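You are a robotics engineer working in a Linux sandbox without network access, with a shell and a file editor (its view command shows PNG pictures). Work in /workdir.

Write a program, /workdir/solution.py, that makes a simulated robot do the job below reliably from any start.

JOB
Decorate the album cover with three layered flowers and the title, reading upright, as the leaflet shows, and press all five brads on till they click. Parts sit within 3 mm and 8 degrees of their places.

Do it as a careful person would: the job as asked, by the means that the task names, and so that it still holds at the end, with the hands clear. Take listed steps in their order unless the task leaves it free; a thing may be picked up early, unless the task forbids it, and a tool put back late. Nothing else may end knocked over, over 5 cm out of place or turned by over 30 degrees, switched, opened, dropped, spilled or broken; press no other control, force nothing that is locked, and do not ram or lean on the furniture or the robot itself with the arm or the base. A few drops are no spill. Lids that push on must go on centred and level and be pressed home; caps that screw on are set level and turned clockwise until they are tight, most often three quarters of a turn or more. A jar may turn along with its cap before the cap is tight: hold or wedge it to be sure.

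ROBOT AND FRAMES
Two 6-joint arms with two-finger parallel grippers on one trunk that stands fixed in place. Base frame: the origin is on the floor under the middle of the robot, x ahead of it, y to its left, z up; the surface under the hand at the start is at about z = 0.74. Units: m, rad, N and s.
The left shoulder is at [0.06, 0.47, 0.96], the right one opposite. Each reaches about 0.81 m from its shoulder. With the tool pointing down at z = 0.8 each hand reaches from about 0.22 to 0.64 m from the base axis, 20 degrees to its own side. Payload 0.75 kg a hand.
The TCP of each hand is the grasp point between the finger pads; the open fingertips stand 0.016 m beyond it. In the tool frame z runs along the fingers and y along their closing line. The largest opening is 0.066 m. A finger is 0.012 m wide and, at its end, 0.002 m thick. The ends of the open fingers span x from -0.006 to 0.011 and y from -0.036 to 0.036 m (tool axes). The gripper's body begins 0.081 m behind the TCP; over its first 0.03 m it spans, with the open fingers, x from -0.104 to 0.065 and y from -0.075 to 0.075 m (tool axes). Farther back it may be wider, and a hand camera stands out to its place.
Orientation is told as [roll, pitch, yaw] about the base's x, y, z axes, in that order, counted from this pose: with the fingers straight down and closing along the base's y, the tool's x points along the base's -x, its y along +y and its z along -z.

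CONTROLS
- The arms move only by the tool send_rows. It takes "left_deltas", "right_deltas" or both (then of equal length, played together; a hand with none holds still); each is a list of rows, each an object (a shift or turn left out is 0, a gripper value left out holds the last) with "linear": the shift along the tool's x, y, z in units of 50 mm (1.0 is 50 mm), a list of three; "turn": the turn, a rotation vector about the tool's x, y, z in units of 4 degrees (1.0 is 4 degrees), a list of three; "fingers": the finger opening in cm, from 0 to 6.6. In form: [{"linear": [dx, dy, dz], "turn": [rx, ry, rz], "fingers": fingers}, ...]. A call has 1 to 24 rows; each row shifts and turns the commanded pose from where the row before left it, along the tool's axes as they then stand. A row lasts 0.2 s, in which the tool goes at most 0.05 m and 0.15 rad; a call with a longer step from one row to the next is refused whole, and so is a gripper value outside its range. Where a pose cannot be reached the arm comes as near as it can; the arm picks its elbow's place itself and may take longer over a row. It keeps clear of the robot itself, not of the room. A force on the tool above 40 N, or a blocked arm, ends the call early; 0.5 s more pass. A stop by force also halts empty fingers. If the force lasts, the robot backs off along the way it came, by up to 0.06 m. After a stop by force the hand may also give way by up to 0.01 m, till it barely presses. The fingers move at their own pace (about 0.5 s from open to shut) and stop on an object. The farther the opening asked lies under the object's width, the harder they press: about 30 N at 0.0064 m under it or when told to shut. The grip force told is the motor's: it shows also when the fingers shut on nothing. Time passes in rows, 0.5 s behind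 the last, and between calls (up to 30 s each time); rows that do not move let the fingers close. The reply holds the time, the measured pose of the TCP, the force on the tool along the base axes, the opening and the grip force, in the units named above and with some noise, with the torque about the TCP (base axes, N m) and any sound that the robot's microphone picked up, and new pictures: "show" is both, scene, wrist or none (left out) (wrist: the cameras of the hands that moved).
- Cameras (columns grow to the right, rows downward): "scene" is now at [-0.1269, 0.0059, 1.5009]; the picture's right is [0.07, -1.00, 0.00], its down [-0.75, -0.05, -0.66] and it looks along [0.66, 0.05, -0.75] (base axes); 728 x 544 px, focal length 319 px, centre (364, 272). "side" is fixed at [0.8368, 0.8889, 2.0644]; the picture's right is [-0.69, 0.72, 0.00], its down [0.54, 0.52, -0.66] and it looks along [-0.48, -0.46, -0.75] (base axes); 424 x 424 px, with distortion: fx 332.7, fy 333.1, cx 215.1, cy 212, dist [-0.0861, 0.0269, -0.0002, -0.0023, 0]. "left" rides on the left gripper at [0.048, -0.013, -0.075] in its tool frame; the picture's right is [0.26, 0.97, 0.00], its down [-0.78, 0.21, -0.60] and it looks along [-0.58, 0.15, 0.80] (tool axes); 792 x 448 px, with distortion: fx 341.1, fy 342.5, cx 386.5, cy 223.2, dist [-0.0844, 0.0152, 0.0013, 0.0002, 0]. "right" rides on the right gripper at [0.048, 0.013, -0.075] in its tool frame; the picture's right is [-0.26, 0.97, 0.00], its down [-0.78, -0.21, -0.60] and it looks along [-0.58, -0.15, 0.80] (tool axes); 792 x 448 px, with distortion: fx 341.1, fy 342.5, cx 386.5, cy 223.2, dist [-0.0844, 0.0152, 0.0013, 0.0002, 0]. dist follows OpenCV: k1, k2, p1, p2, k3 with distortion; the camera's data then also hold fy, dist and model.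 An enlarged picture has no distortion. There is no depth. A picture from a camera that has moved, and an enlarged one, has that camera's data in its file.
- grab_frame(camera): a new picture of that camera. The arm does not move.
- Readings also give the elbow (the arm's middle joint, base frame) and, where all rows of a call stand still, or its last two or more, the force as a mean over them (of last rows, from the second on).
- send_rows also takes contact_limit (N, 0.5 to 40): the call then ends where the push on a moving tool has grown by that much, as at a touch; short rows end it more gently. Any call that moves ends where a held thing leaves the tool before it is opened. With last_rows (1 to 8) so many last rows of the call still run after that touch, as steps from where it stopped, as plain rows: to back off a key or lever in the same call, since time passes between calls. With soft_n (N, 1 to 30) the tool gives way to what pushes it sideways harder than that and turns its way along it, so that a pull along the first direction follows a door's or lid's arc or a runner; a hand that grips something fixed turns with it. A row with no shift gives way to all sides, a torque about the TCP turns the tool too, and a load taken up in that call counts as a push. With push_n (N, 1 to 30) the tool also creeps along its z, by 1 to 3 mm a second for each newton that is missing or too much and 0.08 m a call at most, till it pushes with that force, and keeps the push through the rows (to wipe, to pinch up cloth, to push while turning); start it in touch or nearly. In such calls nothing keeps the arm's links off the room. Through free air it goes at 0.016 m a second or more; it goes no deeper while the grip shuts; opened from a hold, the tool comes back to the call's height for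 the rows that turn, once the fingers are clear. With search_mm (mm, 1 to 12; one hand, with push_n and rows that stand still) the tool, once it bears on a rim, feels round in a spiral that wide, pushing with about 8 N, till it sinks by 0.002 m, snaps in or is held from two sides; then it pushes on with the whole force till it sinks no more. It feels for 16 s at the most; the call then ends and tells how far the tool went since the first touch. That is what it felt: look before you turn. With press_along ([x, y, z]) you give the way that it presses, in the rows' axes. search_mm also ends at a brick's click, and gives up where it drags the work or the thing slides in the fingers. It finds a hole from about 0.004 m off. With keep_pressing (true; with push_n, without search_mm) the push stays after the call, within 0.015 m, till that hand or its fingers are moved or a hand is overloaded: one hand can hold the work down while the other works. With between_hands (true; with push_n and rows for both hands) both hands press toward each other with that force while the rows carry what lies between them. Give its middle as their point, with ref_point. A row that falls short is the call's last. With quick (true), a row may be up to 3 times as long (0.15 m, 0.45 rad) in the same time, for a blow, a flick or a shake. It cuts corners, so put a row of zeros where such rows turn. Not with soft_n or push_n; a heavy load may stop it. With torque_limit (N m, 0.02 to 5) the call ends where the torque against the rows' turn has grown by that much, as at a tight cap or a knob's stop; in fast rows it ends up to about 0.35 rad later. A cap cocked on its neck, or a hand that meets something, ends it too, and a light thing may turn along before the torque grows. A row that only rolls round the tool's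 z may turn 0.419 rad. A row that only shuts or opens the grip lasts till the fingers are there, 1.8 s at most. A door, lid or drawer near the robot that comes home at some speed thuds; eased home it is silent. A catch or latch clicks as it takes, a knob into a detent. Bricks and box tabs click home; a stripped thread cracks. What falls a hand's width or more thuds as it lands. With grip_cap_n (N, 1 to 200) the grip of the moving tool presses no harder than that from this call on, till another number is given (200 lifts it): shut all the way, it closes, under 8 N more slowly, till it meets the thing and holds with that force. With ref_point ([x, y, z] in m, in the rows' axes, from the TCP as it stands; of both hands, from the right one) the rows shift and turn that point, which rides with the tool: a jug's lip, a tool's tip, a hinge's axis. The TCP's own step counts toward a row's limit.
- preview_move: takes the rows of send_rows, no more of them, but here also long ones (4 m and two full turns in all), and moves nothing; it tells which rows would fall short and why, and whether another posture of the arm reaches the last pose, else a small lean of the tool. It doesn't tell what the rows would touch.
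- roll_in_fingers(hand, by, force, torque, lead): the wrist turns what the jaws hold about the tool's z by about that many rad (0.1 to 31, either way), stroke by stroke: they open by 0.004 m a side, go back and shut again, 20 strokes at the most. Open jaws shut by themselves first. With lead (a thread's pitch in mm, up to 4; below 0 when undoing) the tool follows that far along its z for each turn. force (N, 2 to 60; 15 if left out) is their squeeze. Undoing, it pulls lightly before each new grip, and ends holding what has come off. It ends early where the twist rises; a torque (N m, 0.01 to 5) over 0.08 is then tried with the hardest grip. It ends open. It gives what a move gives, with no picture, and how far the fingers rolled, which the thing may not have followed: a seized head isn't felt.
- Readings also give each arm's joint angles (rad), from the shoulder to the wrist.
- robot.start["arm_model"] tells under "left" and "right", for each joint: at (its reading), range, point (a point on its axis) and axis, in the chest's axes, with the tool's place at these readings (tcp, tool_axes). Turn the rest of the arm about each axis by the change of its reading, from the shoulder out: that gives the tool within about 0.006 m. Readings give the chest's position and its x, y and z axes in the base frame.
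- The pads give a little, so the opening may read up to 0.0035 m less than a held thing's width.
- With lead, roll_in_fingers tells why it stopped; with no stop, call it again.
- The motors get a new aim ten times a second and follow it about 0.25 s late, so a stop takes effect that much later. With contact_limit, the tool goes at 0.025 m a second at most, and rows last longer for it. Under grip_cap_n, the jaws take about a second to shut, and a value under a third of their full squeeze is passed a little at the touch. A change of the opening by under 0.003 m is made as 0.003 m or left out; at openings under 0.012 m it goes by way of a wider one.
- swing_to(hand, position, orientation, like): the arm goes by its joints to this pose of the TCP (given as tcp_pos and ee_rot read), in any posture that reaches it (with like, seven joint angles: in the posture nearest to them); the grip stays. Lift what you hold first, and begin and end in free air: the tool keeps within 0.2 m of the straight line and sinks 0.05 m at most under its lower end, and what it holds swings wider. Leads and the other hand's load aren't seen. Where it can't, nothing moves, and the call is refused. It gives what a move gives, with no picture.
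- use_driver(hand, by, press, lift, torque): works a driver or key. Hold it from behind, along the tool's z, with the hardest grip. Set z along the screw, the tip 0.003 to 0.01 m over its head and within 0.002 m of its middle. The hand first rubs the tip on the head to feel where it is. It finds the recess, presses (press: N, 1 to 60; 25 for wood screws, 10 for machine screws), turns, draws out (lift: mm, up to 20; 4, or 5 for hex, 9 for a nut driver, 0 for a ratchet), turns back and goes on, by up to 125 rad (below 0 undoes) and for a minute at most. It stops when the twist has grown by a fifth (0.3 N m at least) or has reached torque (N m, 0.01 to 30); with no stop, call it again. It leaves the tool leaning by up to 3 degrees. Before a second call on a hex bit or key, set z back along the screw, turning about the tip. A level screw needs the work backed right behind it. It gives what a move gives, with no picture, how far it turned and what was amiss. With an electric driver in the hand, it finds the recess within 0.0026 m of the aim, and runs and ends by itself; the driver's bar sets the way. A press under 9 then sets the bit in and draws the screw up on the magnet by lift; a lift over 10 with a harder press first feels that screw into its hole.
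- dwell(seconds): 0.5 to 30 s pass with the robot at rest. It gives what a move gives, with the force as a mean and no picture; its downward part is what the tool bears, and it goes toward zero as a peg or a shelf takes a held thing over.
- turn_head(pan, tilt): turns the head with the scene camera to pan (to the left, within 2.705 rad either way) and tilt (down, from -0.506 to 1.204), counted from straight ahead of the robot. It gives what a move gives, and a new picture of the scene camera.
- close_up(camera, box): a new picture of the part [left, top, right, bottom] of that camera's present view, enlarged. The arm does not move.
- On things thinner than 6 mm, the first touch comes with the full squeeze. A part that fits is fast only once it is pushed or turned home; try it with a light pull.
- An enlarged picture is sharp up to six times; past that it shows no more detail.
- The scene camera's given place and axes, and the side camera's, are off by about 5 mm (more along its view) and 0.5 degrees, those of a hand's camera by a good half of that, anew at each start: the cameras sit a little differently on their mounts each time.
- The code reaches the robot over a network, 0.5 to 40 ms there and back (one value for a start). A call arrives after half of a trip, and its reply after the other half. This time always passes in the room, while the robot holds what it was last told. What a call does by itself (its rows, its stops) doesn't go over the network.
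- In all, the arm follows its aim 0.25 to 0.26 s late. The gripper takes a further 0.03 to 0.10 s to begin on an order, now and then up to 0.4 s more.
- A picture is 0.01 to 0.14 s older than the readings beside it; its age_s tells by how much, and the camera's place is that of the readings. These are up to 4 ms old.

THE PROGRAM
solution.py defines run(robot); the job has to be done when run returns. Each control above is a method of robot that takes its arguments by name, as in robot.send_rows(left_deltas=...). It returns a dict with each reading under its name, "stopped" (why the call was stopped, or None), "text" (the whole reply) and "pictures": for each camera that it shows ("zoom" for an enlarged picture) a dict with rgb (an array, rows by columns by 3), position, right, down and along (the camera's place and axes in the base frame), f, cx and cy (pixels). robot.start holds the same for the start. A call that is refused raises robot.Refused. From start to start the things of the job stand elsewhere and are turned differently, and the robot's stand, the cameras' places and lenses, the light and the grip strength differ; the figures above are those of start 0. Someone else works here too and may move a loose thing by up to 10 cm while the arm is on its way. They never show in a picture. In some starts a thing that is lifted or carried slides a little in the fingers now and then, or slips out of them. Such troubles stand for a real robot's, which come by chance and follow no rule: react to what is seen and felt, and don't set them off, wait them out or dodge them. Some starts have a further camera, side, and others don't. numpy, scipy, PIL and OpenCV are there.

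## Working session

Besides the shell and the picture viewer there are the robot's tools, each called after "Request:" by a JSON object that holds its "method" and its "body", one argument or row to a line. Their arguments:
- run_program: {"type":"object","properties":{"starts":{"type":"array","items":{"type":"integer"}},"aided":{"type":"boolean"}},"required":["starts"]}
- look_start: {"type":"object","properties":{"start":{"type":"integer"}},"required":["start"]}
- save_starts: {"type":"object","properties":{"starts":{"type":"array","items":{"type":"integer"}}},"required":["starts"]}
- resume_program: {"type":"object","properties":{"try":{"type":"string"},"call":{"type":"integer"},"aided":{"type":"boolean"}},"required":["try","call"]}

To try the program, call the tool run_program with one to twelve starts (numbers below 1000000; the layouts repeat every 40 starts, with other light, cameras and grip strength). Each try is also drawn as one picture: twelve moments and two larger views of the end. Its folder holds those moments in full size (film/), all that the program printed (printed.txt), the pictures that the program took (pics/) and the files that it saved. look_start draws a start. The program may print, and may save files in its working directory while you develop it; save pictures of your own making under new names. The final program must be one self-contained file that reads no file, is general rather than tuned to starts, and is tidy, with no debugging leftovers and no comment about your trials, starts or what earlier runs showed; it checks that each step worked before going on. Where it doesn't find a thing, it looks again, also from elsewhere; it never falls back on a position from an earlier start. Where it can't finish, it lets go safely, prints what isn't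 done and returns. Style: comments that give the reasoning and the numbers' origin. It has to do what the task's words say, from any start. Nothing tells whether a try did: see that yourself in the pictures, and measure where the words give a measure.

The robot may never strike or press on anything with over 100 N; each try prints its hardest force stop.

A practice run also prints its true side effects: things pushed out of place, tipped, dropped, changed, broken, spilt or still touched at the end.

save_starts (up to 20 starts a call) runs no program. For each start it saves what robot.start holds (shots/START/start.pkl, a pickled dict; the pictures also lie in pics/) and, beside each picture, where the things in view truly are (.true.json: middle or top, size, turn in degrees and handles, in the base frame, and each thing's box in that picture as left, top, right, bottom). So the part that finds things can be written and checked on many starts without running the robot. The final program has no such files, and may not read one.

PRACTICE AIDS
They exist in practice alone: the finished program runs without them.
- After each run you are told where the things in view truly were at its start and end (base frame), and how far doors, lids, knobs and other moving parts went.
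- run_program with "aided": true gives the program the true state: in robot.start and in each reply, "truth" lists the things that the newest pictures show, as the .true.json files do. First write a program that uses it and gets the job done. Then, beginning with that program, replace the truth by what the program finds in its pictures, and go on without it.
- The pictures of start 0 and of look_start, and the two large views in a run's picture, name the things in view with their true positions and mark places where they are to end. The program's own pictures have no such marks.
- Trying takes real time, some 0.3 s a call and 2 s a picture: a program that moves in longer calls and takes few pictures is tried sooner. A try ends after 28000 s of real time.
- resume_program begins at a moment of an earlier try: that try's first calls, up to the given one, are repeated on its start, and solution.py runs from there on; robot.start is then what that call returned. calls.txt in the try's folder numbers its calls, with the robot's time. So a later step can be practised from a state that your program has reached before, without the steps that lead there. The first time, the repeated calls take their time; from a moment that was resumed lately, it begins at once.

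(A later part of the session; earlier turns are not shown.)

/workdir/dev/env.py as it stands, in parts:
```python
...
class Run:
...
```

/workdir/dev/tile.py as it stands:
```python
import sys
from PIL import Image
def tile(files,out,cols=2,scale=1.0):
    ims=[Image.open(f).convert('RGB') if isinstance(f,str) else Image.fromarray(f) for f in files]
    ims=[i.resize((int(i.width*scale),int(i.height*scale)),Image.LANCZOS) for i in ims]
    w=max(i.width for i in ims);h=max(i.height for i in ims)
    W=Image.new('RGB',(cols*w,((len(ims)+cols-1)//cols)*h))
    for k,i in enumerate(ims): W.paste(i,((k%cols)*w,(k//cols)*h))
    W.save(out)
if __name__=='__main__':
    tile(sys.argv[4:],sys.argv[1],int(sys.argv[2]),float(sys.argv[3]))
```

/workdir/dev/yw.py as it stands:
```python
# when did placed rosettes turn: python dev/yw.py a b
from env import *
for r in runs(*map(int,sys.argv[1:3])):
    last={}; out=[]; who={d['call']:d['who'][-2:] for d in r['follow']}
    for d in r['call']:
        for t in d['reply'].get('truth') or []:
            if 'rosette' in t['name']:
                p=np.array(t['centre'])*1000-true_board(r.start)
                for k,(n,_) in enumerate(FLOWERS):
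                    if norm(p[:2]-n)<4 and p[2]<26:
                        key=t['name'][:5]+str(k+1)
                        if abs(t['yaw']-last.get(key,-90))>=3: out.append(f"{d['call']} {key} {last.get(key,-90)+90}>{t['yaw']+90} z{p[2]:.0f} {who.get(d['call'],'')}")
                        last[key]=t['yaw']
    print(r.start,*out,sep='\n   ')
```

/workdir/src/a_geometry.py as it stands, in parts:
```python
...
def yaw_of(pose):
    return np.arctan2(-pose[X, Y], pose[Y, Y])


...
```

```bash
cd /workdir; cat src/c_view.py; cat dev/rec.py dev/env.py dev/t10.py dev/build.py; ls dev runs | head -120
```

```text
# ---------------------------------------------------------------------------------------------
# Pictures and the map of the board
# ---------------------------------------------------------------------------------------------

# The kit, as measured on it. The board lies on the table and the cover in brackets on the board.
TABLE_HEIGHT = 740.0
BOARD_HALF, BOARD_THICKNESS = np.array([165.0, 345.0]), 18.0
COVER_MIDDLE, COVER_HALF, COVER_TOP = np.array([40.0, 0.0]), 102.5, 3.0
SPINE = 14.0                            # the brown strip along the cover's left edge
COVER_GREEN = np.array([0.50, 0.69, 0.42])      # as multiples of the board's grey
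GRID_PITCH, GRID_ORIGIN = 25.42, np.array([0.1, -12.7])
# Built into the board: nine pinned stands for the rosettes and a pair of rests for the title.
STANDS, STAND_TOP, PIN_TOP = np.array(list(itertools.product((80, -10, -100), (265, 175, -250)))), 12.0, 16.0
TITLE_REST, TITLE_REST_TOP = np.array([-115, 0]), 10.0


def told_pose(picture):
    """The camera's pose in the base frame, as the robot believes it to be."""
    axes = np.array([picture["right"], picture["down"], picture["along"]]).T
    return frame(Rotation.from_matrix(axes).as_matrix(), 1000 * np.array(picture["position"]))


def lattice(middle, half, spacing):
    """Points of a level patch round `middle`; rows run along x and columns along y."""
    counts = np.ceil(np.broadcast_to(half, 2) / spacing - 1e-6)
    x, y = np.meshgrid(*[np.arange(-n, n + 1) * spacing for n in counts], indexing="ij")
    return np.stack([x, y, np.zeros_like(x)], -1) + middle


class View:
    """A picture with its lens and its camera's pose."""

    def __init__(self, picture, pose):
        self.rgb = np.asarray(picture["rgb"], np.float32)
        self.size = np.array(self.rgb.shape[1::-1])
        self.pose = pose
        self.focal = np.array([picture["f"], picture.get("fy", picture["f"])])
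        self.centre = np.array([picture["cx"], picture["cy"]]) - 0.5
        self.distortion = np.array(picture.get("dist", np.zeros(5)), float)
        self.free = np.ones(self.rgb.shape[:2], np.float32)     # 0 where the fingers are
        self.grey = None                                        # the board's colour in this camera
        self.ceiling = np.percentile(self.rgb.max(-1), 99.7)    # where its colours wash out

    @property
    def near(self):
        return self.pose[Z, 3] < 300

    def project(self, points):
        local = apply(inv(self.pose), points)
        depth = np.maximum(local[..., Z], 1.0)
        x, y = local[..., X] / depth, local[..., Y] / depth
        k1, k2, p1, p2, k3 = self.distortion
        r = np.minimum(x * x + y * y, 4)
        gain = 1 + r * (k1 + r * (k2 + r * k3))
        return self.centre + self.focal * np.stack(
            [x * gain + 2 * p1 * x * y + p2 * (r + 2 * x * x),
             y * gain + 2 * p2 * x * y + p1 * (r + 2 * y * y)], -1)

    def at(self, pixels, layer=None):
        """The picture, or another layer of its size, at these pixels (two axes of them at most)."""
        grid = np.float32(pixels).reshape(-1, pixels.shape[-2], 2)
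        if layer is None:
            values = cv2.remap(self.rgb, grid, None, cv2.INTER_LINEAR, borderMode=cv2.BORDER_REPLICATE)
            return values.reshape(pixels.shape[:-1] + (3,))
        return cv2.remap(layer, grid, None, cv2.INTER_NEAREST).reshape(pixels.shape[:-1])

    def colours(self, points):
        return self.at(self.project(points))

    def shows(self, points):
        return self.at(self.project(points), self.free) > 0

    def slid(self, pose, z):
        """The pose moved along the line of sight to this height."""
        ray = pose[:3, 3] - self.pose[:3, 3]
        return shift(*ray * (z - pose[Z, 3]) / ray[Z]) @ pose

    def off_centre(self, point):
        """0 in the middle of the picture, 1 at its border."""
        return abs(2 * self.project(point) / self.size - 1).max()


def fit_pose(pose, residuals, scale, spread):
    """One robust Gauss-Newton step; `spread` is how freely each of the six components may move."""
    now = residuals(pose)
    weights = np.repeat(1 / (scale + (now ** 2).sum(1) / scale), now.shape[1])
    slopes = np.array([(residuals(nudged(pose, probe * 1e-4)) - now).ravel() * 1e4
                       for probe in np.diag(spread)]).T * weights[:, None]
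    step = np.linalg.solve(slopes.T @ slopes + np.eye(6), -slopes.T @ (now.ravel() * weights))
    return nudged(pose, step * spread)


class BoardMap:
    """Marks by which a camera finds its pose: the grid's crossings and patches of the ferns."""

    SPACING, HALF = 0.4, 7.2            # a mark is 37 x 37 samples, about as fine as the pictures

    def __init__(self, views):
        """Map the board from enlarged pictures of the head camera, and correct their pose."""
        line = np.exp(-0.5 * (lattice(0, self.HALF, self.SPACING)[..., :2] / 0.5) ** 2)
        cross = np.float32(line.max(-1))
        cross -= cv2.GaussianBlur(cross, (0, 0), 3)
        self.marks = [(point, cross)
                      for point in lattice((*GRID_ORIGIN, 0), BOARD_HALF, GRID_PITCH).reshape(-1, 3)
                      if (abs(point[:2]) < BOARD_HALF - 8).all()
                      and abs(point[:2] - COVER_MIDDLE).max() > COVER_HALF + 10]
        points, misses = self.register(views, 10)
        # The printed lines are not quite evenly spaced: put each where it is seen.
        for point, _ in self.marks:
            for axis in (X, Y):
                same = abs(points[:, axis] - point[axis]) < 2
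                point[axis] += np.median(misses[same, axis]) if same.any() else 0
        for point in lattice((*COVER_MIDDLE, COVER_TOP), 94, 9.4).reshape(-1, 3):
            view = min(views, key=lambda view: view.off_centre(point))
            patch = view.colours(lattice(point, self.HALF + 8 * self.SPACING, self.SPACING))
            pattern, inner = self.relief(patch)[8:-8, 8:-8], patch[8:-8, 8:-8] / view.grey
            detail = np.linalg.eigvalsh(np.cov([slope.ravel() for slope in np.gradient(pattern)]))
            # Only flat, green patches with detail in every direction: no posts, no blank cloth.
            if detail[0] > 1e-4 and (inner[..., 1] > 1.08 * inner[..., 0]).mean() > 0.995:
                self.marks.append((point, pattern))

    @staticmethod
    def relief(patch):
        """Fine light and dark detail, free of shadows and of the picture's brightness."""
        light = np.log(patch @ np.float32([0.4, 0.5, 0.1]) + 8)
        return np.clip(cv2.GaussianBlur(light, (0, 0), 0.7) - cv2.GaussianBlur(light, (0, 0), 3),
                       -0.12, 0.12)

    def matches(self, view, reach):
        """Each mark that is found within `reach`, with the camera's ray to it."""
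        shown = view.shows(np.array([point for point, _ in self.marks]))
        for point, pattern in itertools.compress(self.marks, shown):
            if point[Z] == 0 and reach > GRID_PITCH / 2:
                continue                # so far off, one crossing cannot be told from the next
            patch = self.relief(view.colours(lattice(point, self.HALF + reach, self.SPACING)))
            score = cv2.matchTemplate(patch, pattern, cv2.TM_CCOEFF_NORMED)
            i, j = np.unravel_index(score.argmax(), score.shape)
            if score[i, j] > 0.5 and 0 < min(i, j) and max(i, j) < len(score) - 1:
                before, peak, after = np.array([score[i - 1:i + 2, j], score[i, j - 1:j + 2]]).T
                place = (i, j) + (before - after) / (2 * (before - 2 * peak + after) - 1e-9)
                seen = point + (*(place - len(score) // 2) * self.SPACING, 0)
                yield point, apply(inv(view.pose), seen)

    def register(self, views, reach):
        """Correct the pose that these views share. Gives the matched marks and their misses."""
        def misses(pose):
            rays = local @ pose[:3, :3].T
            return (pose[:3, 3] + rays * (points - pose[:3, 3])[:, Z:] / rays[:, Z:] - points)[:, :2]

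        pose = views[0].pose
        for within in (reach, 4, 1.6):
            found = [match for view in views for match in self.matches(view, within)]
            if len(found) < 6:
                raise Trouble("too little of the board is in view")
            points, local = map(np.array, zip(*found))
            for scale in np.geomspace(within, 0.2, 10):
                pose = fit_pose(pose, misses, scale, [20] * 3 + [0.1] * 3)
            for view in views:
                view.pose = pose
        good = norm(misses(pose), axis=1) < 0.8
        if good.sum() < max(6, 0.6 * len(good)):
            raise Trouble("the picture does not match the board")
        # The white balance comes from the plain ground round the marks, where it is not in shadow.
        greys = []
        for point in points[good]:
            view = min(views, key=lambda view: view.off_centre(point))
            plain = np.percentile(view.colours(point + ring(6, 0, 21)), 30, axis=0)
            greys.append(plain / COVER_GREEN if point[Z] else plain)
        greys.sort(key=sum)
        for view in views:
            view.grey = np.median(greys[len(greys) // 3:], 0)
        return points[good], misses(pose)[good]


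def find_board(picture):
    """The board's pose in the base frame, from the green cover on it; None if that isn't seen."""
    view = View(picture, told_pose(picture))
    spacing, top = 2.0, TABLE_HEIGHT + BOARD_THICKNESS
    points = lattice((550, 0, top + COVER_TOP), (400, 600), spacing)
    red, green, blue = np.moveaxis(cv2.GaussianBlur(view.colours(points), (0, 0), 1) + 8, -1, 0)
    mask = np.uint8((green > 1.05 * red) & (green * green > 1.5 * red * blue) & view.shows(points))
    mask = cv2.morphologyEx(mask, cv2.MORPH_OPEN, np.ones((3, 3), np.uint8))
    for contour in cv2.findContours(mask, cv2.RETR_EXTERNAL, cv2.CHAIN_APPROX_NONE)[0]:
        outline = np.float32(points[contour[:, 0, 1], contour[:, 0, 0], :2])
        middle, sides, angle = cv2.minAreaRect(outline)
        if (abs(np.array(sides) - (2 * COVER_HALF - SPINE / 2)).max() < 22
                and cv2.contourArea(outline) > 0.8 * sides[0] * sides[1]):
            yaw = np.radians(wrapped(angle, 90))
            return shift(*middle, top) @ turn(Z, yaw) @ shift(*(-COVER_MIDDLE + (0, SPINE / 2)), 0)
    return None
import pickle, time, traceback
LOG=[]
def NOTE(tag,**d):
    LOG.append(dict(tag=tag,call=Recorder.n,npic=Recorder.npic,**d))
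    if tag=='trouble' and sum(e['tag']=='trouble' and 'no longer' not in e['text'] for e in LOG)>=4 or Recorder.n>850 and tag=='move': raise RuntimeError('dev limit')
class Recorder:
    n=0; npic=0
    def __init__(s,robot):
        s.r=robot; s.start=robot.start; s.Refused=robot.Refused; s.spent={}
        NOTE('start',reply=s.slim(robot.start,False))
    def slim(s,reply,count=True):
        d={k:v for k,v in reply.items() if k not in('pictures','arm_model')}
        d['pictures']={}
        for c,p in (reply.get('pictures') or {}).items():
            if count: p['index']=Recorder.npic; Recorder.npic+=1
            d['pictures'][c]={k:v for k,v in p.items() if k!='rgb'}
        return d
    def __getattr__(s,name):
        def call(**kw):
            t=time.time(); Recorder.n+=1; reply=getattr(s.r,name)(**kw); key=name+('+pic' if reply.get('pictures') else '')
            s.spent[key]=s.spent.get(key,np.zeros(2))+[1,time.time()-t]
            NOTE('call',name=name,kw=kw,reply=s.slim(reply)); return reply
        return call
_follow=Arm.follow
def follow(self,path,lag=0,**kw):
    q0=self.q
    try: _follow(self,path,lag,**kw)
    finally: NOTE('follow',hand=self.hand,q0=q0,goal=path[-1],prev=([q0]+path)[-2],n=len(path),aim=self.chain.joints(self.aim),q=self.q,lag=lag,kw=kw,pose=self.pose,width=self.width,who=[f.name for f in traceback.extract_stack()[-5:-1]])
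Arm.follow=follow
_vinit=View.__init__
def vinit(self,picture,pose): _vinit(self,picture,pose); self.index=picture.get('index')
View.__init__=vinit
_run=run
def run(robot):
    r=Recorder(robot); t=time.time(); c=time.process_time()
    try: _run(r)
    except Exception: print(traceback.format_exc()[-500:])
    finally:
        pickle.dump(LOG,open('log.pkl','wb'))
        print('real',round(time.time()-t),'cpu',round(time.process_time()-c),{k:v.round().astype(int).tolist() for k,v in r.spent.items()})
import sys,glob,json,pickle,os,time
sys.path.insert(0,'/workdir/dev')
for _f in sorted(glob.glob('/workdir/src/*.py')): exec(compile(open(_f).read(),_f,'exec'))
def NOTE(*a,**k): NOTES.append((a,k))
NOTES=[]; View.index=None
from tile import tile
from plot import panel
from PIL import Image
np.set_printoptions(suppress=True,linewidth=200,precision=2)
def things(s):
    out=[]
    for f in glob.glob(f'/workdir/shots/{s%40}/pics/*.true.json'):
        for t in json.load(open(f))['things']:
            if 'centre' in t and not any(o['name']==t['name'] and o['centre']==t['centre'] for o in out): out.append(t)
    return out
def true_board(s): return np.r_[[t for t in things(s) if 'board' in t['name']][0]['centre'][:2],.758]*1000
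class Run:
    def __init__(s,n):
        s.dir=sorted(glob.glob(f'/workdir/runs/{int(n):03d}_*'))[0] if '_' not in str(n) else '/workdir/runs/'+n
        s.start=int(s.dir.split('start')[1]); s.log=pickle.load(open(s.dir+'/log.pkl','rb'))
        s.files=[f for f in sorted(glob.glob(s.dir+'/pics/*.png'),key=lambda f:(int(os.path.basename(f).split('_')[0]),f)) if not os.path.basename(f).startswith('000')]
        s.meta=[(p,d) for d in s.log if d['tag']=='call' for p in d['reply']['pictures'].values()]
    def __getitem__(s,tag): return [d for d in s.log if d['tag']==tag]
    def pic(s,i): return dict(s.meta[i][0],rgb=np.array(Image.open(s.files[i]).convert('RGB')))
    def truth(s,i): return s.meta[i][1]['reply'].get('truth')
def runs(a,b=None): return [Run(os.path.basename(d)) for d in sorted(glob.glob('/workdir/runs/*')) if a<=int(os.path.basename(d).split('_')[0])<=(b or a) and os.path.exists(d+'/log.pkl')]
def overlay(v,shape,pose,size=330,label='',extra=()):
    e=np.r_[shape.outline(v,pose),shape.inner]; uv=v.project(apply(pose,e[:,:3])); c=(uv.min(0)+uv.max(0))/2; k=size/((uv.max(0)-uv.min(0)).max()*1.25+16)
    g=np.stack(np.meshgrid(np.arange(size),np.arange(size)),-1); px=(g-size/2)/k+c
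    im=(255*(v.at(px)/255)**.75).astype(np.uint8); im[(v.at(px,v.free)==0)&(g.sum(-1)%9==0)]=(0,0,200)
    p,n,sharp=nearest_edges(v,pose,e,.6)
    for a,b,s in zip(uv,p,sharp):
        cv2.circle(im,tuple(((a-c)*k+size/2).round().astype(int).tolist()),1,(0,255,0) if s else (255,0,255),-1)
    for a in extra: cv2.drawMarker(im,tuple(((v.project(np.array(a,float))-c)*k+size/2).round().astype(int).tolist()),(0,255,255),0,8)
    cv2.putText(im,label,(3,12),0,.42,(255,255,255)); return im
def shape_of(name): return Brad() if 'brad' in name else Title() if 'title' in name else LAYERS[name.split()[0]]
def ht(T): return round(np.degrees(np.arctan2(T[0,1],-T[1,1]))),round(np.degrees(np.arcsin(T[2,0])))
def P(T): return np.r_[T[:3,3],np.degrees(yaw_of(T))].round(1)
from env import *
import sys
def NOTE(*a,**k): pass
def fake(s):
    st=pickle.load(open(f'/workdir/shots/{s}/start.pkl','rb')); J=Job(type('F',(),{'start':st})); J.board=shift(*true_board(s))
    for a in J.arms: a.board=J.board; a.q=Arm.PARKED
    def fp(v,near,tip): p=shift(*near,3); J.posts.append(Block(p,0,0,2.5,tip)); return p
    J.find_post=fp; J.list_parts(None)
    P={f'{n} {c} rosette':(x,y,14.5) for n,y,cs in(('large',265,'white red yellow'),('medium',175,'pink orange brown'),('small',-250,'white teal yellow')) for x,c in zip((80,-10,-100),cs.split())}; P['title']=(-115,0,12)
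    br=[t for t in things(s) if 'brad' in t['name']]
    for p in J.parts:
        if p.name in P: p.pose=shift(*P[p.name])
        elif br: t=br.pop(); p.pose=shift(*(np.array(t['centre'])*1000-true_board(s)))@turn(Y,-np.radians(round(t.get('tilt',0)/90)*90))
        p.known=p.pose is not None
    return J
def ht(T):
    return round(np.degrees(np.arctan2(T[0,1],-T[1,1]))),round(np.degrees(np.arcsin(T[2,0]))),round(np.degrees(np.arcsin(T[2,1])))
if __name__=='__main__':
  for s in map(int,sys.argv[1:]):
    J=fake(s); print('start',s,J.board[:2,3])
    for p in J.parts:
        if p.pose is None: continue
        line=f'  {p.name:22s}{p.pose[:3,3]}'
        for k in range(6):
            t=time.time()
            try: m=next_move(p,J.arms,J.blocks(p))
            except Trouble as e: line+=' '+str(e); break
            line+=f' | {m.cost:.1f} {m.arm.hand[0]} {ht(m.take)}>{ht(m.put)} {time.time()-t:.1f}s'; p.pose=m.station.pose; m.arm.q=m.arm.joints_for(m.put)
            if p.pose is p.place: break
            line+=str(p.pose[:2,3])
        p.done=True; p.pose=p.place; print(line)
import glob,sys,re
src=''.join(open(f).read() for f in sorted(glob.glob('/workdir/src/*.py')))
if __name__=='__main__':
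    if len(sys.argv)==1: src=''.join(l for l in src.splitlines(True) if not re.match(r'\s*NOTE\(',l) and not l.rstrip().endswith('# dev'))
    out=src+''.join('\n\n'+open('/workdir/dev/'+f).read() for f in sys.argv[1:]); compile(out,'s','exec')
    open('/workdir/solution.py','w').write(out)
dev:
an1.py
an10.py
an11.py
an12.py
an13.py
an2.py
an3.py
an4.py
an5.py
an6.py
an7.py
an8.py
an9.py
build.py
ed.py
env.py
lib0.py
map0.pkl
ortho.py
plot.py
rec.py
show.py
sk.py
summ.py
summ2.py
t1.py
t10.py
t11.py
t12.py
t2.py
t3.py
t4.py
t5.py
t6.py
t7.py
t8.py
t9.py
tile.py
tl.py
vis0.py
x1.py
yw.py

runs:
003_start0
004_start0
005_start0
006_start0
007_start0
008_start0
009_start0
010_start4
011_start15
011_start16
011_start23
011_start25
011_start28
011_start31
012_start1
012_start12
012_start19
012_start9
013_start1
013_start12
013_start19
013_start9
014_start1
014_start11
014_start16
014_start19
014_start25
014_start9
015_start11
015_start21
015_start25
015_start28
015_start38
015_start4
```

```bash
cd /workdir; cat dev/sk.py | head -30; for s in 25 11 4; do python dev/sk.py 015_start$s brad 40 | grep -i press; done; python dev/yw.py 15 15 | tail -40; cat runs/015_*/printed.txt
```

```text
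# list threading attempts with truth: python dev/sk.py 014_start1 [filter] [max]
from env import *
np.set_printoptions(precision=1)
r=Run(sys.argv[1]); flt=sys.argv[2] if len(sys.argv)>2 else ''; n=0
calls={d['call']:d for d in r['call']}
def true(c,name,pose):
    e=min([e for e in calls[c]['reply'].get('truth') or [] if 'centre' in e and name.split()[0] in e['name']],key=lambda e:norm(np.array(e['centre'])*1000-true_board(r.start)-pose[:3,3]),default=None)
    return f"{np.array(e['centre'])*1000-true_board(r.start)} t{e['tilt']}" if e else ''
for d in r.log:
    if flt not in d.get('name',d.get('text','brad')): continue
    if d['tag']=='sunk': print(d['call'],'sunk',(d['above']-d['place'])[:3,3],(d['pose']-d['place'])[:3,3],'true',true(d['call'],d['name'],d['pose']),'place',d['place'][:2,3])
    elif d['tag']=='move': print(d['call'],'MOVE',d['name'],round(d['cost'],1),d['hand'],ht(d['take']),ht(d['put']))
    elif d['tag']=='press': print(d['call'],'press',d['force'],d['clicks'],d['read'],(d['pose']-d['place'])[:3,3],true(d['call'],'brad',d['pose']))
    elif d['tag']=='trouble': print(d['call'],d['text'])
    else: continue
    n+=1
    if len(sys.argv)>3 and n>int(sys.argv[3]): break
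336 press 10 1 [1.3, -1.0, 13.0] [-0.3  0.1  4.7] [89. 45. 22.] t5
405 press 10 0 [1.7, 2.2, 11.6] [-0.4 -2.3  5. ] [ 95. -56.  22.] t8
406 press 14 1 [7.9, 5.8, 18.5] [-0.8 -2.5  4.6] [ 94. -56.  22.] t5
435 press 10 1 [5.8, 9.5, 15.0] [ 0.1 -1.8  4.5] [-16.  57.  22.] t4
468 press 10 1 [5.5, 4.1, 16.2] [ 0.1 -0.7  5.9] [-10.  -9.  12.] t2
555 press 10 0 [5.2, 2.7, 17.3] [ 1.3 -0.6  5.7] [-10. -81.  13.] t7
556 press 14 1 [3.3, -0.4, 22.3] [ 0.9 -0.4  5.2] [-10. -82.  12.] t0
333 press 10 1 [3.8, -2.8, 15.1] [0.2 1.8 4.8] [90. 46. 22.] t4
370 press 10 1 [5.9, 5.3, 16.8] [-0.9  0.5  4. ] [ 94. -56.  22.] t3
402 press 10 1 [-0.6, 0.2, 14.2] [-1.1 -0.7  4.6] [-16.  57.  22.] t4
436 press 10 0 [2.1, 1.8, 13.7] [-1.8  2.   6.3] [-11.  -9.  13.] t7
437 press 14 0 [3.7, 5.6, 18.2] [-2.2  2.   6. ] [-11.  -9.  13.] t9
438 press 18 0 [4.4, 6.0, 22.0] [-2.3  1.9  5.4] [-11.  -9.  13.] t8
439 press 22 1 [8.4, 12.0, 28.6] [-1.8  1.9  4.7] [-11.  -9.  12.] t4
512 press 10 0 [5.4, 3.3, 18.6] [2.7 0.8 5.3] [-10. -83.  13.] t7
513 press 14 1 [-0.9, -2.4, 21.3] [2. 1. 5.] [-11. -83.  12.] t2
373 press 10 1 [0.9, -1.5, 14.4] [-1.2  0.5  4.3] [90. 46. 22.] t4
425 press 10 1 [6.0, -7.4, 14.6] [-0.2 -0.7  4.6] [ 95. -54.  22.] t3
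475 press 10 0 [2.9, -3.4, 13.2] [-1.7 -0.2  4.2] [-15.  58.  22.] t5
476 press 14 1 [3.5, -4.1, 18.8] [-1.5 -0.3  3.8] [-15.  59.  22.] t4
516 press 10 0 [1.8, -2.5, 16.7] [-1.2 -1.9  6. ] [-10.  -7.  13.] t7
517 press 14 0 [5.3, -6.3, 20.2] [-1.4 -1.6  5.8] [-10.  -7.  13.] t7
518 press 18 0 [5.6, -7.2, 22.8] [-1.8 -1.6  5.7] [-10.  -7.  13.] t7
519 press 22 1 [8.7, -8.7, 27.6] [-1.6 -1.9  5.3] [-10.  -7.  12.] t2
551 press 10 0 [4.8, 3.1, 14.6] [-1.3  1.6  6.5] [-11. -82.  13.] t7
552 press 14 0 [5.5, 2.2, 18.7] [-1.3  1.5  6.2] [-11. -82.  13.] t7
553 press 18 0 [7.2, 3.3, 21.5] [-1.6  1.3  5.8] [-11. -82.  13.] t8
554 press 22 1 [13.6, 7.3, 24.8] [-1.8  0.7  5.3] [-11. -82.  12.] t4
11
   252 small2 0>3.0 z21 ['thread', 'sink']
   332 mediu1 0.0>4.0 z10 ['press_home', 'sink']
   332 small1 0.0>6.0 z14 ['press_home', 'sink']
21
   245 small2 0>3.0 z22 ['thread', 'sink']
   272 small3 0>-3.0 z20 ['thread', 'sink']
25
   136 mediu1 -2.0>1.0 z14 ['lay_down', 'line']
28
   307 small2 0>3.0 z21 ['thread', 'sink']
38
4
real 1429 cpu 118 {'swing_to': [11, 38], 'turn_head+pic': [1, 4], 'close_up+pic': [12, 16], 'send_rows': [390, 934], 'send_rows+pic': [115, 287]}
Looking again: no hand gets at the brad 5.
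Looking again: no hand gets at the brad 5.
Looking again: no hand gets at the brad 5.
Looking again: no hand gets at the brad 5.
 line 1576, in install
    NOTE('trouble', text=str(trouble))
    ~~~~^^^^^^^^^^^^^^^^^^^^^^^^^^^^^^
  File "solution.py", line 1633, in NOTE
    if tag=='trouble' and sum(e['tag']=='trouble' and 'no longer' not in e['text'] for e in LOG)>=4 or Recorder.n>850 and tag=='move': raise RuntimeError('dev limit')
                                                                                                                                       ^^^^^^^^^^^^^^^^^^^^^^^^^^^^^^^
RuntimeError: dev limit

real 1548 cpu 240 {'swing_to': [17, 46], 'turn_head+pic': [1, 3], 'close_up+pic': [36, 32], 'send_rows': [400, 943], 'send_rows+pic': [116, 275]}
Looking again: the fingers have missed the brad 2.
real 1523 cpu 146 {'swing_to': [12, 39], 'turn_head+pic': [1, 4], 'close_up+pic': [18, 20], 'send_rows': [415, 957], 'send_rows+pic': [126, 324]}
Looking again: the left hand does not come to rest where it should.
Looking again: no hand gets at the brad 5.
Looking again: no hand gets at the brad 5.
Looking again: no hand gets at the brad 5.
 line 1576, in install
    NOTE('trouble', text=str(trouble))
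    ~~~~^^^^^^^^^^^^^^^^^^^^^^^^^^^^^^
  File "solution.py", line 1633, in NOTE
    if tag=='trouble' and sum(e['tag']=='trouble' and 'no longer' not in e['text'] for e in LOG)>=4 or Recorder.n>850 and tag=='move': raise RuntimeError('dev limit')
                                                                                                                                       ^^^^^^^^^^^^^^^^^^^^^^^^^^^^^^^
RuntimeError: dev limit

real 1848 cpu 196 {'swing_to': [20, 57], 'turn_head+pic': [1, 4], 'close_up+pic': [30, 31], 'send_rows': [477, 1236], 'send_rows+pic': [111, 294]}
Looking again: no hand gets at the brad 5.
Looking again: no hand gets at the brad 5.
Looking again: no hand gets at the brad 5.
Looking again: no hand gets at the brad 5.
 line 1576, in install
    NOTE('trouble', text=str(trouble))
    ~~~~^^^^^^^^^^^^^^^^^^^^^^^^^^^^^^
  File "solution.py", line 1633, in NOTE
    if tag=='trouble' and sum(e['tag']=='trouble' and 'no longer' not in e['text'] for e in LOG)>=4 or Recorder.n>850 and tag=='move': raise RuntimeError('dev limit')
                                                                                                                                       ^^^^^^^^^^^^^^^^^^^^^^^^^^^^^^^
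RuntimeError: dev limit

real 1504 cpu 203 {'swing_to': [14, 42], 'turn_head+pic': [1, 5], 'close_up+pic': [30, 30], 'send_rows': [370, 910], 'send_rows+pic': [106, 274]}
Looking again: no hand gets at the small yellow rosette.
real 1468 cpu 133 {'swing_to': [19, 45], 'turn_head+pic': [1, 4], 'close_up+pic': [18, 20], 'send_rows': [414, 964], 'send_rows+pic': [120, 300]}
```

```bash
cd /workdir; ls runs/015_start21; ls runs/015_start21/film; du -sh runs; df -h /workdir | tail -1
```

```text
calls.txt
film
film.png
log.pkl
pics
printed.txt
solution.py
00_0s.png
01_55s.png
02_92s.png
03_118s.png
04_169s.png
05_233s.png
06_321s.png
07_445s.png
08_627s.png
09_734s.png
10_862s.png
11_978s.png
1.7G	runs
/dev/vda        252G  3.4G   78G   5% /
```

View /workdir/runs/015_start21/film.png

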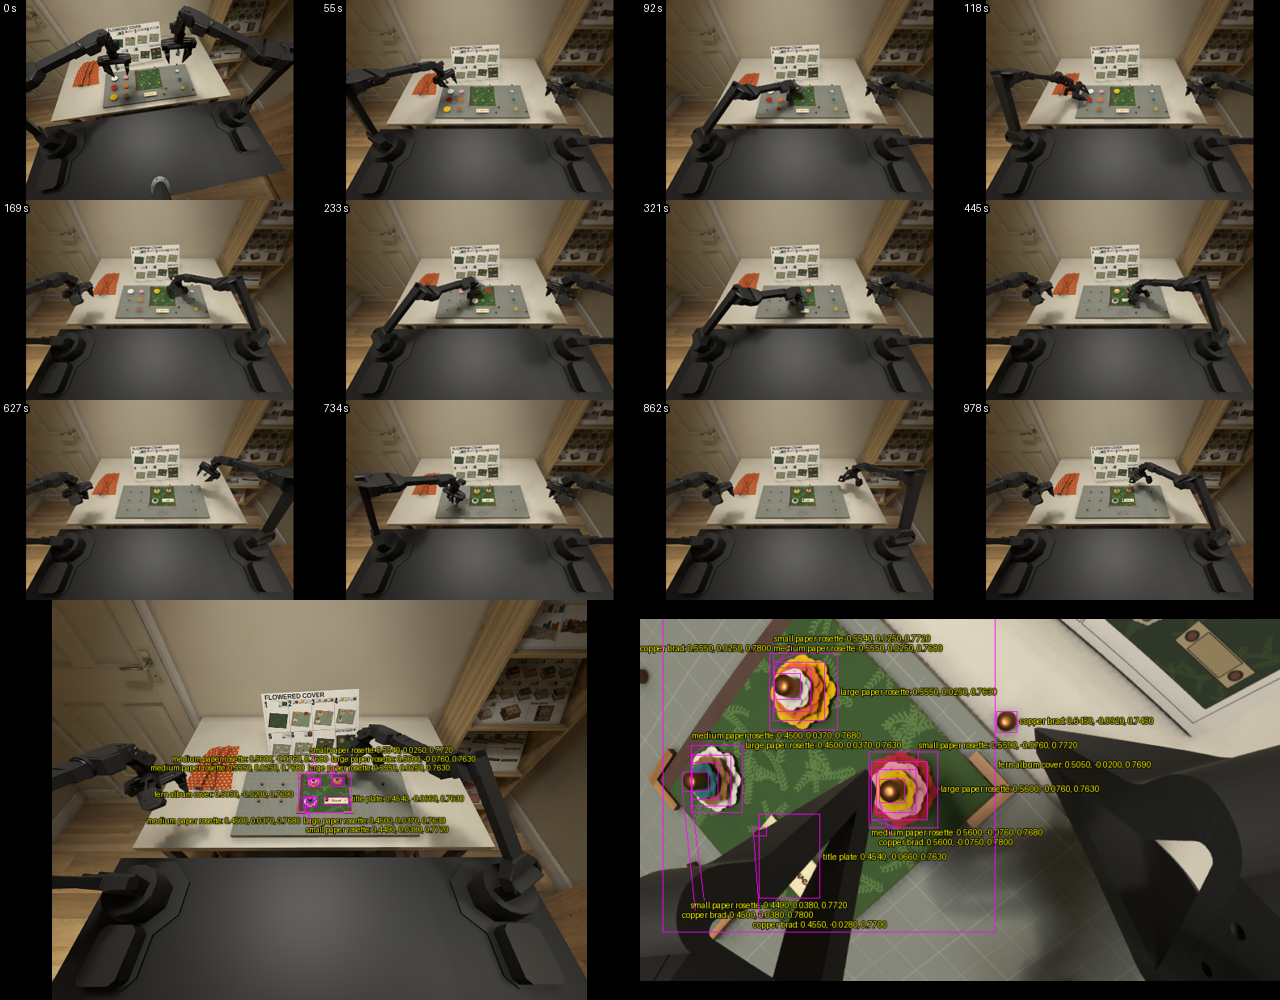

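```bash
cd /workdir; cat dev/tl.py; python - <<'E'
import sys; sys.path.insert(0,'dev')
from env import *
for n in ('015_start4','015_start28','015_start25'):
    r=Run(n); print(n,[(d['call'],d['text']) for d in r['trouble']][:2])
    print([ (d['name'][:9],round(d['quality'],2),round(np.degrees(yaw_of(d['pose'])),1)) for d in r['inspected']])
E
```

```text
# timeline: python dev/tl.py 012_start19 [from to] [-f] [-p]
from env import *
r=Run(sys.argv[1]); nums=[int(a) for a in sys.argv[2:] if a[0]!='-']; lo,hi=(nums+[0,99999][len(nums):]); ims=[]
np.set_printoptions(precision=1)
for d in r.log:
    if not lo<=d['call']<=hi: continue
    t=d['tag']; c=d['call']
    if t=='follow' and '-f' in sys.argv: print(c,d['who'][-1][:6],d['n'],d['pose'][:3,3],'step',((d['goal']-d['q0'])*1e3).round().astype(int),'miss',((d['q']-d['goal'])*1e3).round().astype(int),'lag',((d['aim']-d['q'])*1e3).round().astype(int),'w',round(d['width'],1))
    elif t=='call':
        tx=d['reply']['text']; ex=[l for l in tx.split('\n') if any(k in l.lower() for k in('sound','click','thud','stop','short','heard','slid','left the'))]
        if ex: print(c,'  TEXT',' | '.join(ex)[:260])
    elif t=='move': print(c,'MOVE',d['name'],round(d['cost'],1),d['hand'],d['take'][:3,3],ht(d['take']),d['put'][:3,3],ht(d['put']))
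    elif t=='survey': print(c,'SURVEY',[(n,None if p is None else P(p).tolist()) for n,p,_ in d['parts']],d['pics'])
    elif t not in('follow','start'):
        s=''
        for k,v in d.items():
            if k in('tag','call','npic','name','cam','place'): continue
            if k=='free': s+=f' free z{v[0][2,3]:.1f} q{v[1]:.2f}'
            elif np.shape(v)==(4,4): s+=f' {k}{P(v)}'
            elif isinstance(v,float): s+=f' {k} {v:.2f}'
            else: s+=f' {k} {v}'
        if 'place' in d and 'pose' in d: s+=f" off{(d['pose']-d['place'])[:3,3]}"
        if 'pic' in d and r.truth(d['pic']) and 'pose' in d:
            e=min([e for e in r.truth(d['pic']) if 'centre' in e and d['name'].split()[0] in e['name']],key=lambda e:norm(np.array(e['centre'])*1000-true_board(r.start)-d['pose'][:3,3]),default=None)
            if e: s+=f" TRUE{np.array(e['centre'])*1000-true_board(r.start)} {e.get('yaw',0)+90} t{e.get('tilt')}"
        print(c,t,s)
        if '-p' in sys.argv and 'pic' in d and 'pose' in d: ims.append(overlay(View(r.pic(d['pic']),d['cam']),shape_of(d['name']),d['pose'],300,f'{c} {t}'))
if ims: tile(ims[:20],'view/a.png',5)
015_start4 [(250, 'no hand gets at the small yellow rosette')]
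[('large yel', 0.0, np.float64(-0.0)), ('medium or', 0.0, np.float64(-0.0)), ('small whi', 0.0, np.float64(-0.0)), ('large red', np.float64(0.45), np.float64(-0.1)), ('medium pi', np.float64(0.41), np.float64(-2.0)), ('small yel', np.float64(0.27), np.float64(-2.2)), ('large whi', np.float64(0.33), np.float64(-0.7)), ('medium br', np.float64(0.21), np.float64(0.7)), ('small tea', 0.0, np.float64(-0.0))]
015_start28 [(358, 'the left hand does not come to rest where it should'), (617, 'no hand gets at the brad 5')]
[]
015_start25 [(347, 'the fingers have missed the brad 2')]
[('large yel', np.float64(0.62), np.float64(0.8)), ('medium or', np.float64(0.64), np.float64(-0.1)), ('small whi', np.float64(0.67), np.float64(1.0)), ('large red', np.float64(0.65), np.float64(-0.8)), ('medium pi', np.float64(0.68), np.float64(-0.9)), ('small yel', np.float64(0.66), np.float64(1.1)), ('large whi', np.float64(0.63), np.float64(1.1)), ('medium br', np.float64(0.67), np.float64(0.2)), ('small tea', np.float64(0.68), np.float64(0.3))]
```

```bash
cd /workdir; python dev/tl.py 015_start4 228 275 | cut -c1-230; echo; python dev/tl.py 015_start4 554 600 -p | cut -c1-200; echo;  python dev/tl.py 015_start28 330 360 -f | cut -c1-200
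```

```text
230 look  hand left index 59 jump [ 0.   0.1 -0.5]
230 found  pic 59 pose[-121.7  -91.2    2.5   -0.4] quality 0.68 lean 0.00 free z-1.8 q0.80 TRUE[-121.  -91.    2.] 1.0 t0
234 look  hand left index 60 jump [0.2 0.3 0.5]
234 gripped  pic 60 pose[-121.9  -91.5    2.7   -1.1] quality 0.78 free z1.3 q0.80 before[-124.   -90.8    1.2  161.8] toe[-124.4  -90.8    1.4  161.5] take[-124.4  -90.3    1.2  161.6] width 26.00 TRUE[-122.  -92.    2.] 0.0 t0
238 look  hand left index 61 jump [-0.2  0.3 -0.8]
238 held  pic 61 pose[ 97.8 -55.9  47.1   1.8] quality 0.77 free z47.1 q0.77 change [ 0.2 -0.3 -1.7  1.7] width 26.00 off[ 2.5 -1.1 31.6] TRUE[ 98. -55.  49.] 1.0 t0
240 look  hand left index 62 jump [ 0.1 -0.   0.2]
240 held  pic 62 pose[ 94.9 -54.7  28.8  -0.1] quality 0.80 free z28.8 q0.80 change [ 0.1 -0.  -0.3 -0.3] width 26.00 off[-0.4  0.1 13.3] TRUE[ 95. -54.  31.] 0.0 t0
244 sunk  above[ 96.5 -55.3  29.1  -0.1] pose[ 95.  -54.3  16.7   0. ] tip 24.50 off[-0.3  0.5  1.2]
245 look  hand left index 63 jump [ 0.1 -0.1 -0.2]
245 held  pic 63 pose[ 95.1 -54.5  16.7  -0.3] quality 0.72 free z16.6 q0.70 change [ 0.   0.   0.4 -0.2] width 26.00 off[-0.2  0.3  1.2] TRUE[ 95. -54.  18.] 0.0 t1
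250 look  hand left index 64 jump [-0.2 -0.2  0. ]
250 found  pic 64 pose[ 95.7 -55.6  10.8  -1.2] quality 0.79 lean 15.68 free z10.9 q0.79 TRUE[ 96. -55.  14.] 0.0 t0
250 trouble  text no hand gets at the small yellow rosette
258 SURVEY [('large yellow rosette', [90.3, 45.2, 5.5, -0.0]), ('large red rosette', [95.3, -54.8, 5.5, -0.0]), ('large white rosette', [-14.8, 58.1, 5.5, -0.0]), ('medium orange rosette', [90.3, 45.2, 10.5, -0.0]), ('medium pink 
258 MOVE small teal rosette 7.2 right [ -11.1 -249.    10. ] (-52, 25) [-122.5  -88.9    1.2] (-24, 25)
260 look  hand right index 71 jump [-0.5 -0.1  0.3]
260 found  pic 71 pose[ -10.1 -250.1   14.5    0. ] quality 0.93 lean 0.00 free z13.5 q0.94 TRUE[ -10. -250.   14.] 0.0 t0
267 look  hand right index 72 jump [ 0.4 -0.1  0. ]
267 gripped  pic 72 pose[  -9.3 -249.5   15.    -0.2] quality 0.91 free z14.0 q0.96 before[ -10.6 -248.4   10.   126. ] toe[ -10.1 -248.3   10.5  125.7] take[ -10.8 -249.1   10.   126. ] width 26.20 TRUE[  -9. -249.   14.] 0.0 t0

554   TEXT heard: snap
554 press  force 22 clicks 1 read [13.6, 7.3, 24.8] pose[ -11.7  -81.3   17.3 -148.3] off[-1.8  0.7  5.3]
560 look  hand right index 130 jump [ 0.2  0.3 -0.2]
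560 inspected  pic 130 pose[90.3 45.2  5.5 -0. ] quality 0.00 TRUE[90. 45.  5.] 1.0 t0
560 inspected  pic 130 pose[90.3 45.2 10.5 -0. ] quality 0.00 TRUE[90. 45. 10.] 1.0 t0
560 inspected  pic 130 pose[90.3 45.2 15.5 -0. ] quality 0.00 TRUE[90. 45. 14.] -1.0 t0
562 look  hand right index 131 jump [-0.7  0.2 -0.3]
562 inspected  pic 131 pose[ 95.  -54.9   5.5  -0.1] quality 0.45 TRUE[ 95. -55.   5.] -1.0 t0
562 inspected  pic 131 pose[ 94.7 -54.9  10.5  -2. ] quality 0.41 TRUE[ 94. -54.  10.] 1.0 t0
562 inspected  pic 131 pose[ 95.  -57.6  15.5  -2.2] quality 0.27 TRUE[ 95. -55.  14.] 0.0 t0
564 look  hand right index 132 jump [ 0.1 -0.1  0.2]
564 inspected  pic 132 pose[-15.1  59.2   5.5  -0.7] quality 0.33 TRUE[-16.  59.   5.] 0.0 t0
564 inspected  pic 132 pose[-15.4  56.8  10.5   0.7] quality 0.21 TRUE[-15.  58.  10.] -1.0 t0
564 inspected  pic 132 pose[-14.8  58.1  15.5  -0. ] quality 0.00 TRUE[-16.  58.  14.] -2.0 t0

330 line 2 [-120.3  -86.    50.9] step [  0 -64 -13   6  71 -29] miss [ 0 -6 -2  2 -4 -3] lag [  0 -47 -17   0   9  -1] w 36.0
331 look  hand right index 70 jump [-0.6  0.4 -0.1]
331 found  pic 70 pose[-121.3  -91.8    2.5   -0.6] quality 0.90 lean 0.00 free z0.9 q0.92 TRUE[-121.  -92.    2.] 0.0 t0
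331 MOVE small teal rosette 3.9 left [-121.3  -89.1    1.2] (-91, 25) [-14.9  60.8  14.2] (-90, 25)
332 line 3 [-120.4  -82.8  103.4] step [  0 -64 -50   5 106 -41] miss [ 0 -3 -8  3 -1 -3] lag [ -1 -50 -12  -1   6  -1] w 36.0
335 travel 37 [-121.5  -87.9   48.5] step [  929  1111 -1061   246  -233  4924] miss [ 0 -4  6 -2 -1 -1] lag [  3  -1 -23   4  -2   5] w 43.0
336 look  hand left index 71 jump [-0.7  0.4 -0.4]
336 found  pic 71 pose[-121.1  -91.6    2.5   -0.2] quality 0.93 lean 0.00 free z1.2 q0.95 TRUE[-121.  -92.    2.] 0.0 t0
337 line 2 [-121.4  -88.7   14.1] step [  0  61   3  20 -63 -24] miss [ 0  2 -1  1  2 -2] lag [ 1 -7  1  1 -5 -2] w 34.3
338 line 4 [-121.4  -88.2    3.7] step [  0  20   1   8 -23  -9] miss [ 0 -5  9 -1 -7  1] lag [ 0  0 -7  3  3 -5] w 34.3
339 settle 1 [-120.1  -89.3    3.8] step [  1   0  14   7 -28  -8] miss [ 0 -2 -5 -4  7  8] lag [  2 -26   7   6 -11 -12] w 34.5
340 settle 1 [-120.1  -89.7    3.8] step [  1   0  12   4 -16  -8] miss [ 0 -1 -7 -2  9  1] lag [  3 -26  11   5 -14  -7] w 34.3
341 settle 1 [-120.3  -89.5    3.7] step [ -1  13 -22  -6  32   7] miss [  0  -8  11   2 -15  -3] lag [ -3   4 -23  -4  14   4] w 34.3
342 settle 1 [-120.2  -89.5    3.8] step [  1   0  11   3 -15  -3] miss [-1 -2 -4  3  6  0] lag [  3 -23   6   0 -10  -6] w 34.5
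343 settle 1 [-120.2  -89.5    3.9] step [  2   0  11  -2 -15  -1] miss [ 0 -6  4  2 -6 -2] lag [  3 -18  -1  -5   0  -4] w 34.5
344 settle 1 [-120.8  -89.4    3.7] step [ -2  17 -32  -9  45   9] miss [-1 -6  7  7 -8 -7] lag [ -2   7 -22 -11  11   9] w 34.3
345 settle 1 [-120.5  -89.6    3.6] step [  1   0  11  -2 -17   1] miss [  1   0 -11  -7  15  10] lag [  3 -21  11   1 -16  -7] w 34.5
346 settle 1 [-120.5  -89.6    3.7] step [ -1   0  11   7 -14 -10] miss [ 0 -6  5  5 -6 -1] lag [ -2 -15  -1  -3   1  -6] w 34.5
347 settle 1 [-120.2  -90.     3.7] step [ -1  12 -22 -10  30   6] miss [ 0 -5  3  2 -8 -4] lag [ -1  10 -19  -7  11   6] w 34.5
348 settle 1 [-120.1  -90.2    3.5] step [  0   0  10   2 -11   0] miss [-2  1 -9  6  9 -2] lag [  2 -18  10  -6 -11   1] w 34.5
349 settle 1 [-120.1  -90.     3.5] step [ 2  0  8 -6 -8  3] miss [ 1 -2 -5 -4  3  8] lag [  3 -16   9  -4  -7  -5] w 34.5
350 settle 1 [-120.1  -90.     3.6] step [ -1   0   9   5  -8 -10] miss [ 1 -1 -8 -7  6 12] lag [ -2 -16  13   6 -11 -19] w 34.5
351 settle 1 [-120.1  -90.     3.6] step [ -1   0  10   8  -9 -12] miss [ 1 -1 -8 -4  7 10] lag [ -3 -16  15   5 -13 -20] w 34.5
352 settle 1 [-120.2  -90.1    3.7] step [  0   0  10   5  -9 -10] miss [  0  -6   6   7 -11  -8] lag [ -2 -11   4  -5   2  -5] w 34.5
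353 settle 1 [-120.3  -89.8    3.6] step [ -1  13 -26 -13  39  15] miss [ 0 -4  0 -2 -3  3] lag [ -3  11 -10  -3   5  -6] w 34.3
354 settle 1 [-120.2  -89.9    3.6] step [ -1   0  10   6 -12  -8] miss [-1  0 -9  2 10 -6] lag [ -1 -17  17  -1 -15  -6] w 34.3
355 settle 1 [-120.3  -89.8    3.6] step [  1   0   9  -2 -10   6] miss [-1 -2 -3  4  3 -5] lag [  4 -14  14  -8 -10   3] w 34.3
356 settle 1 [-120.2  -89.8    3.6] step [  1   0   9  -2 -11   4] miss [ 0 -3 -2  3  1  0] lag [  4 -14  14  -9 -10   0] w 34.3
357 settle 1 [-120.2  -89.7    3.8] step [  1   0  10  -2 -12  -1] miss [ 0 -6  4  3 -6 -1] lag [  3 -11   9  -9  -3  -8] w 34.3
358 settle 1 [-120.2  -89.8    3.6] step [ -1  15 -28  -9  41   8] miss [ 0 -4  1 -2 -4 -1] lag [-3 11 -7 -5  5  1] w 34.5
358 trouble  text the left hand does not come to rest where it should
360 sink 4 [-116.2  -90.6    8.9] step [  0 -10   0   0   0   0] miss [ 0  1  0 -5  1  4] lag [  0 -54  -7   5  -1  -4] w 44.5
```

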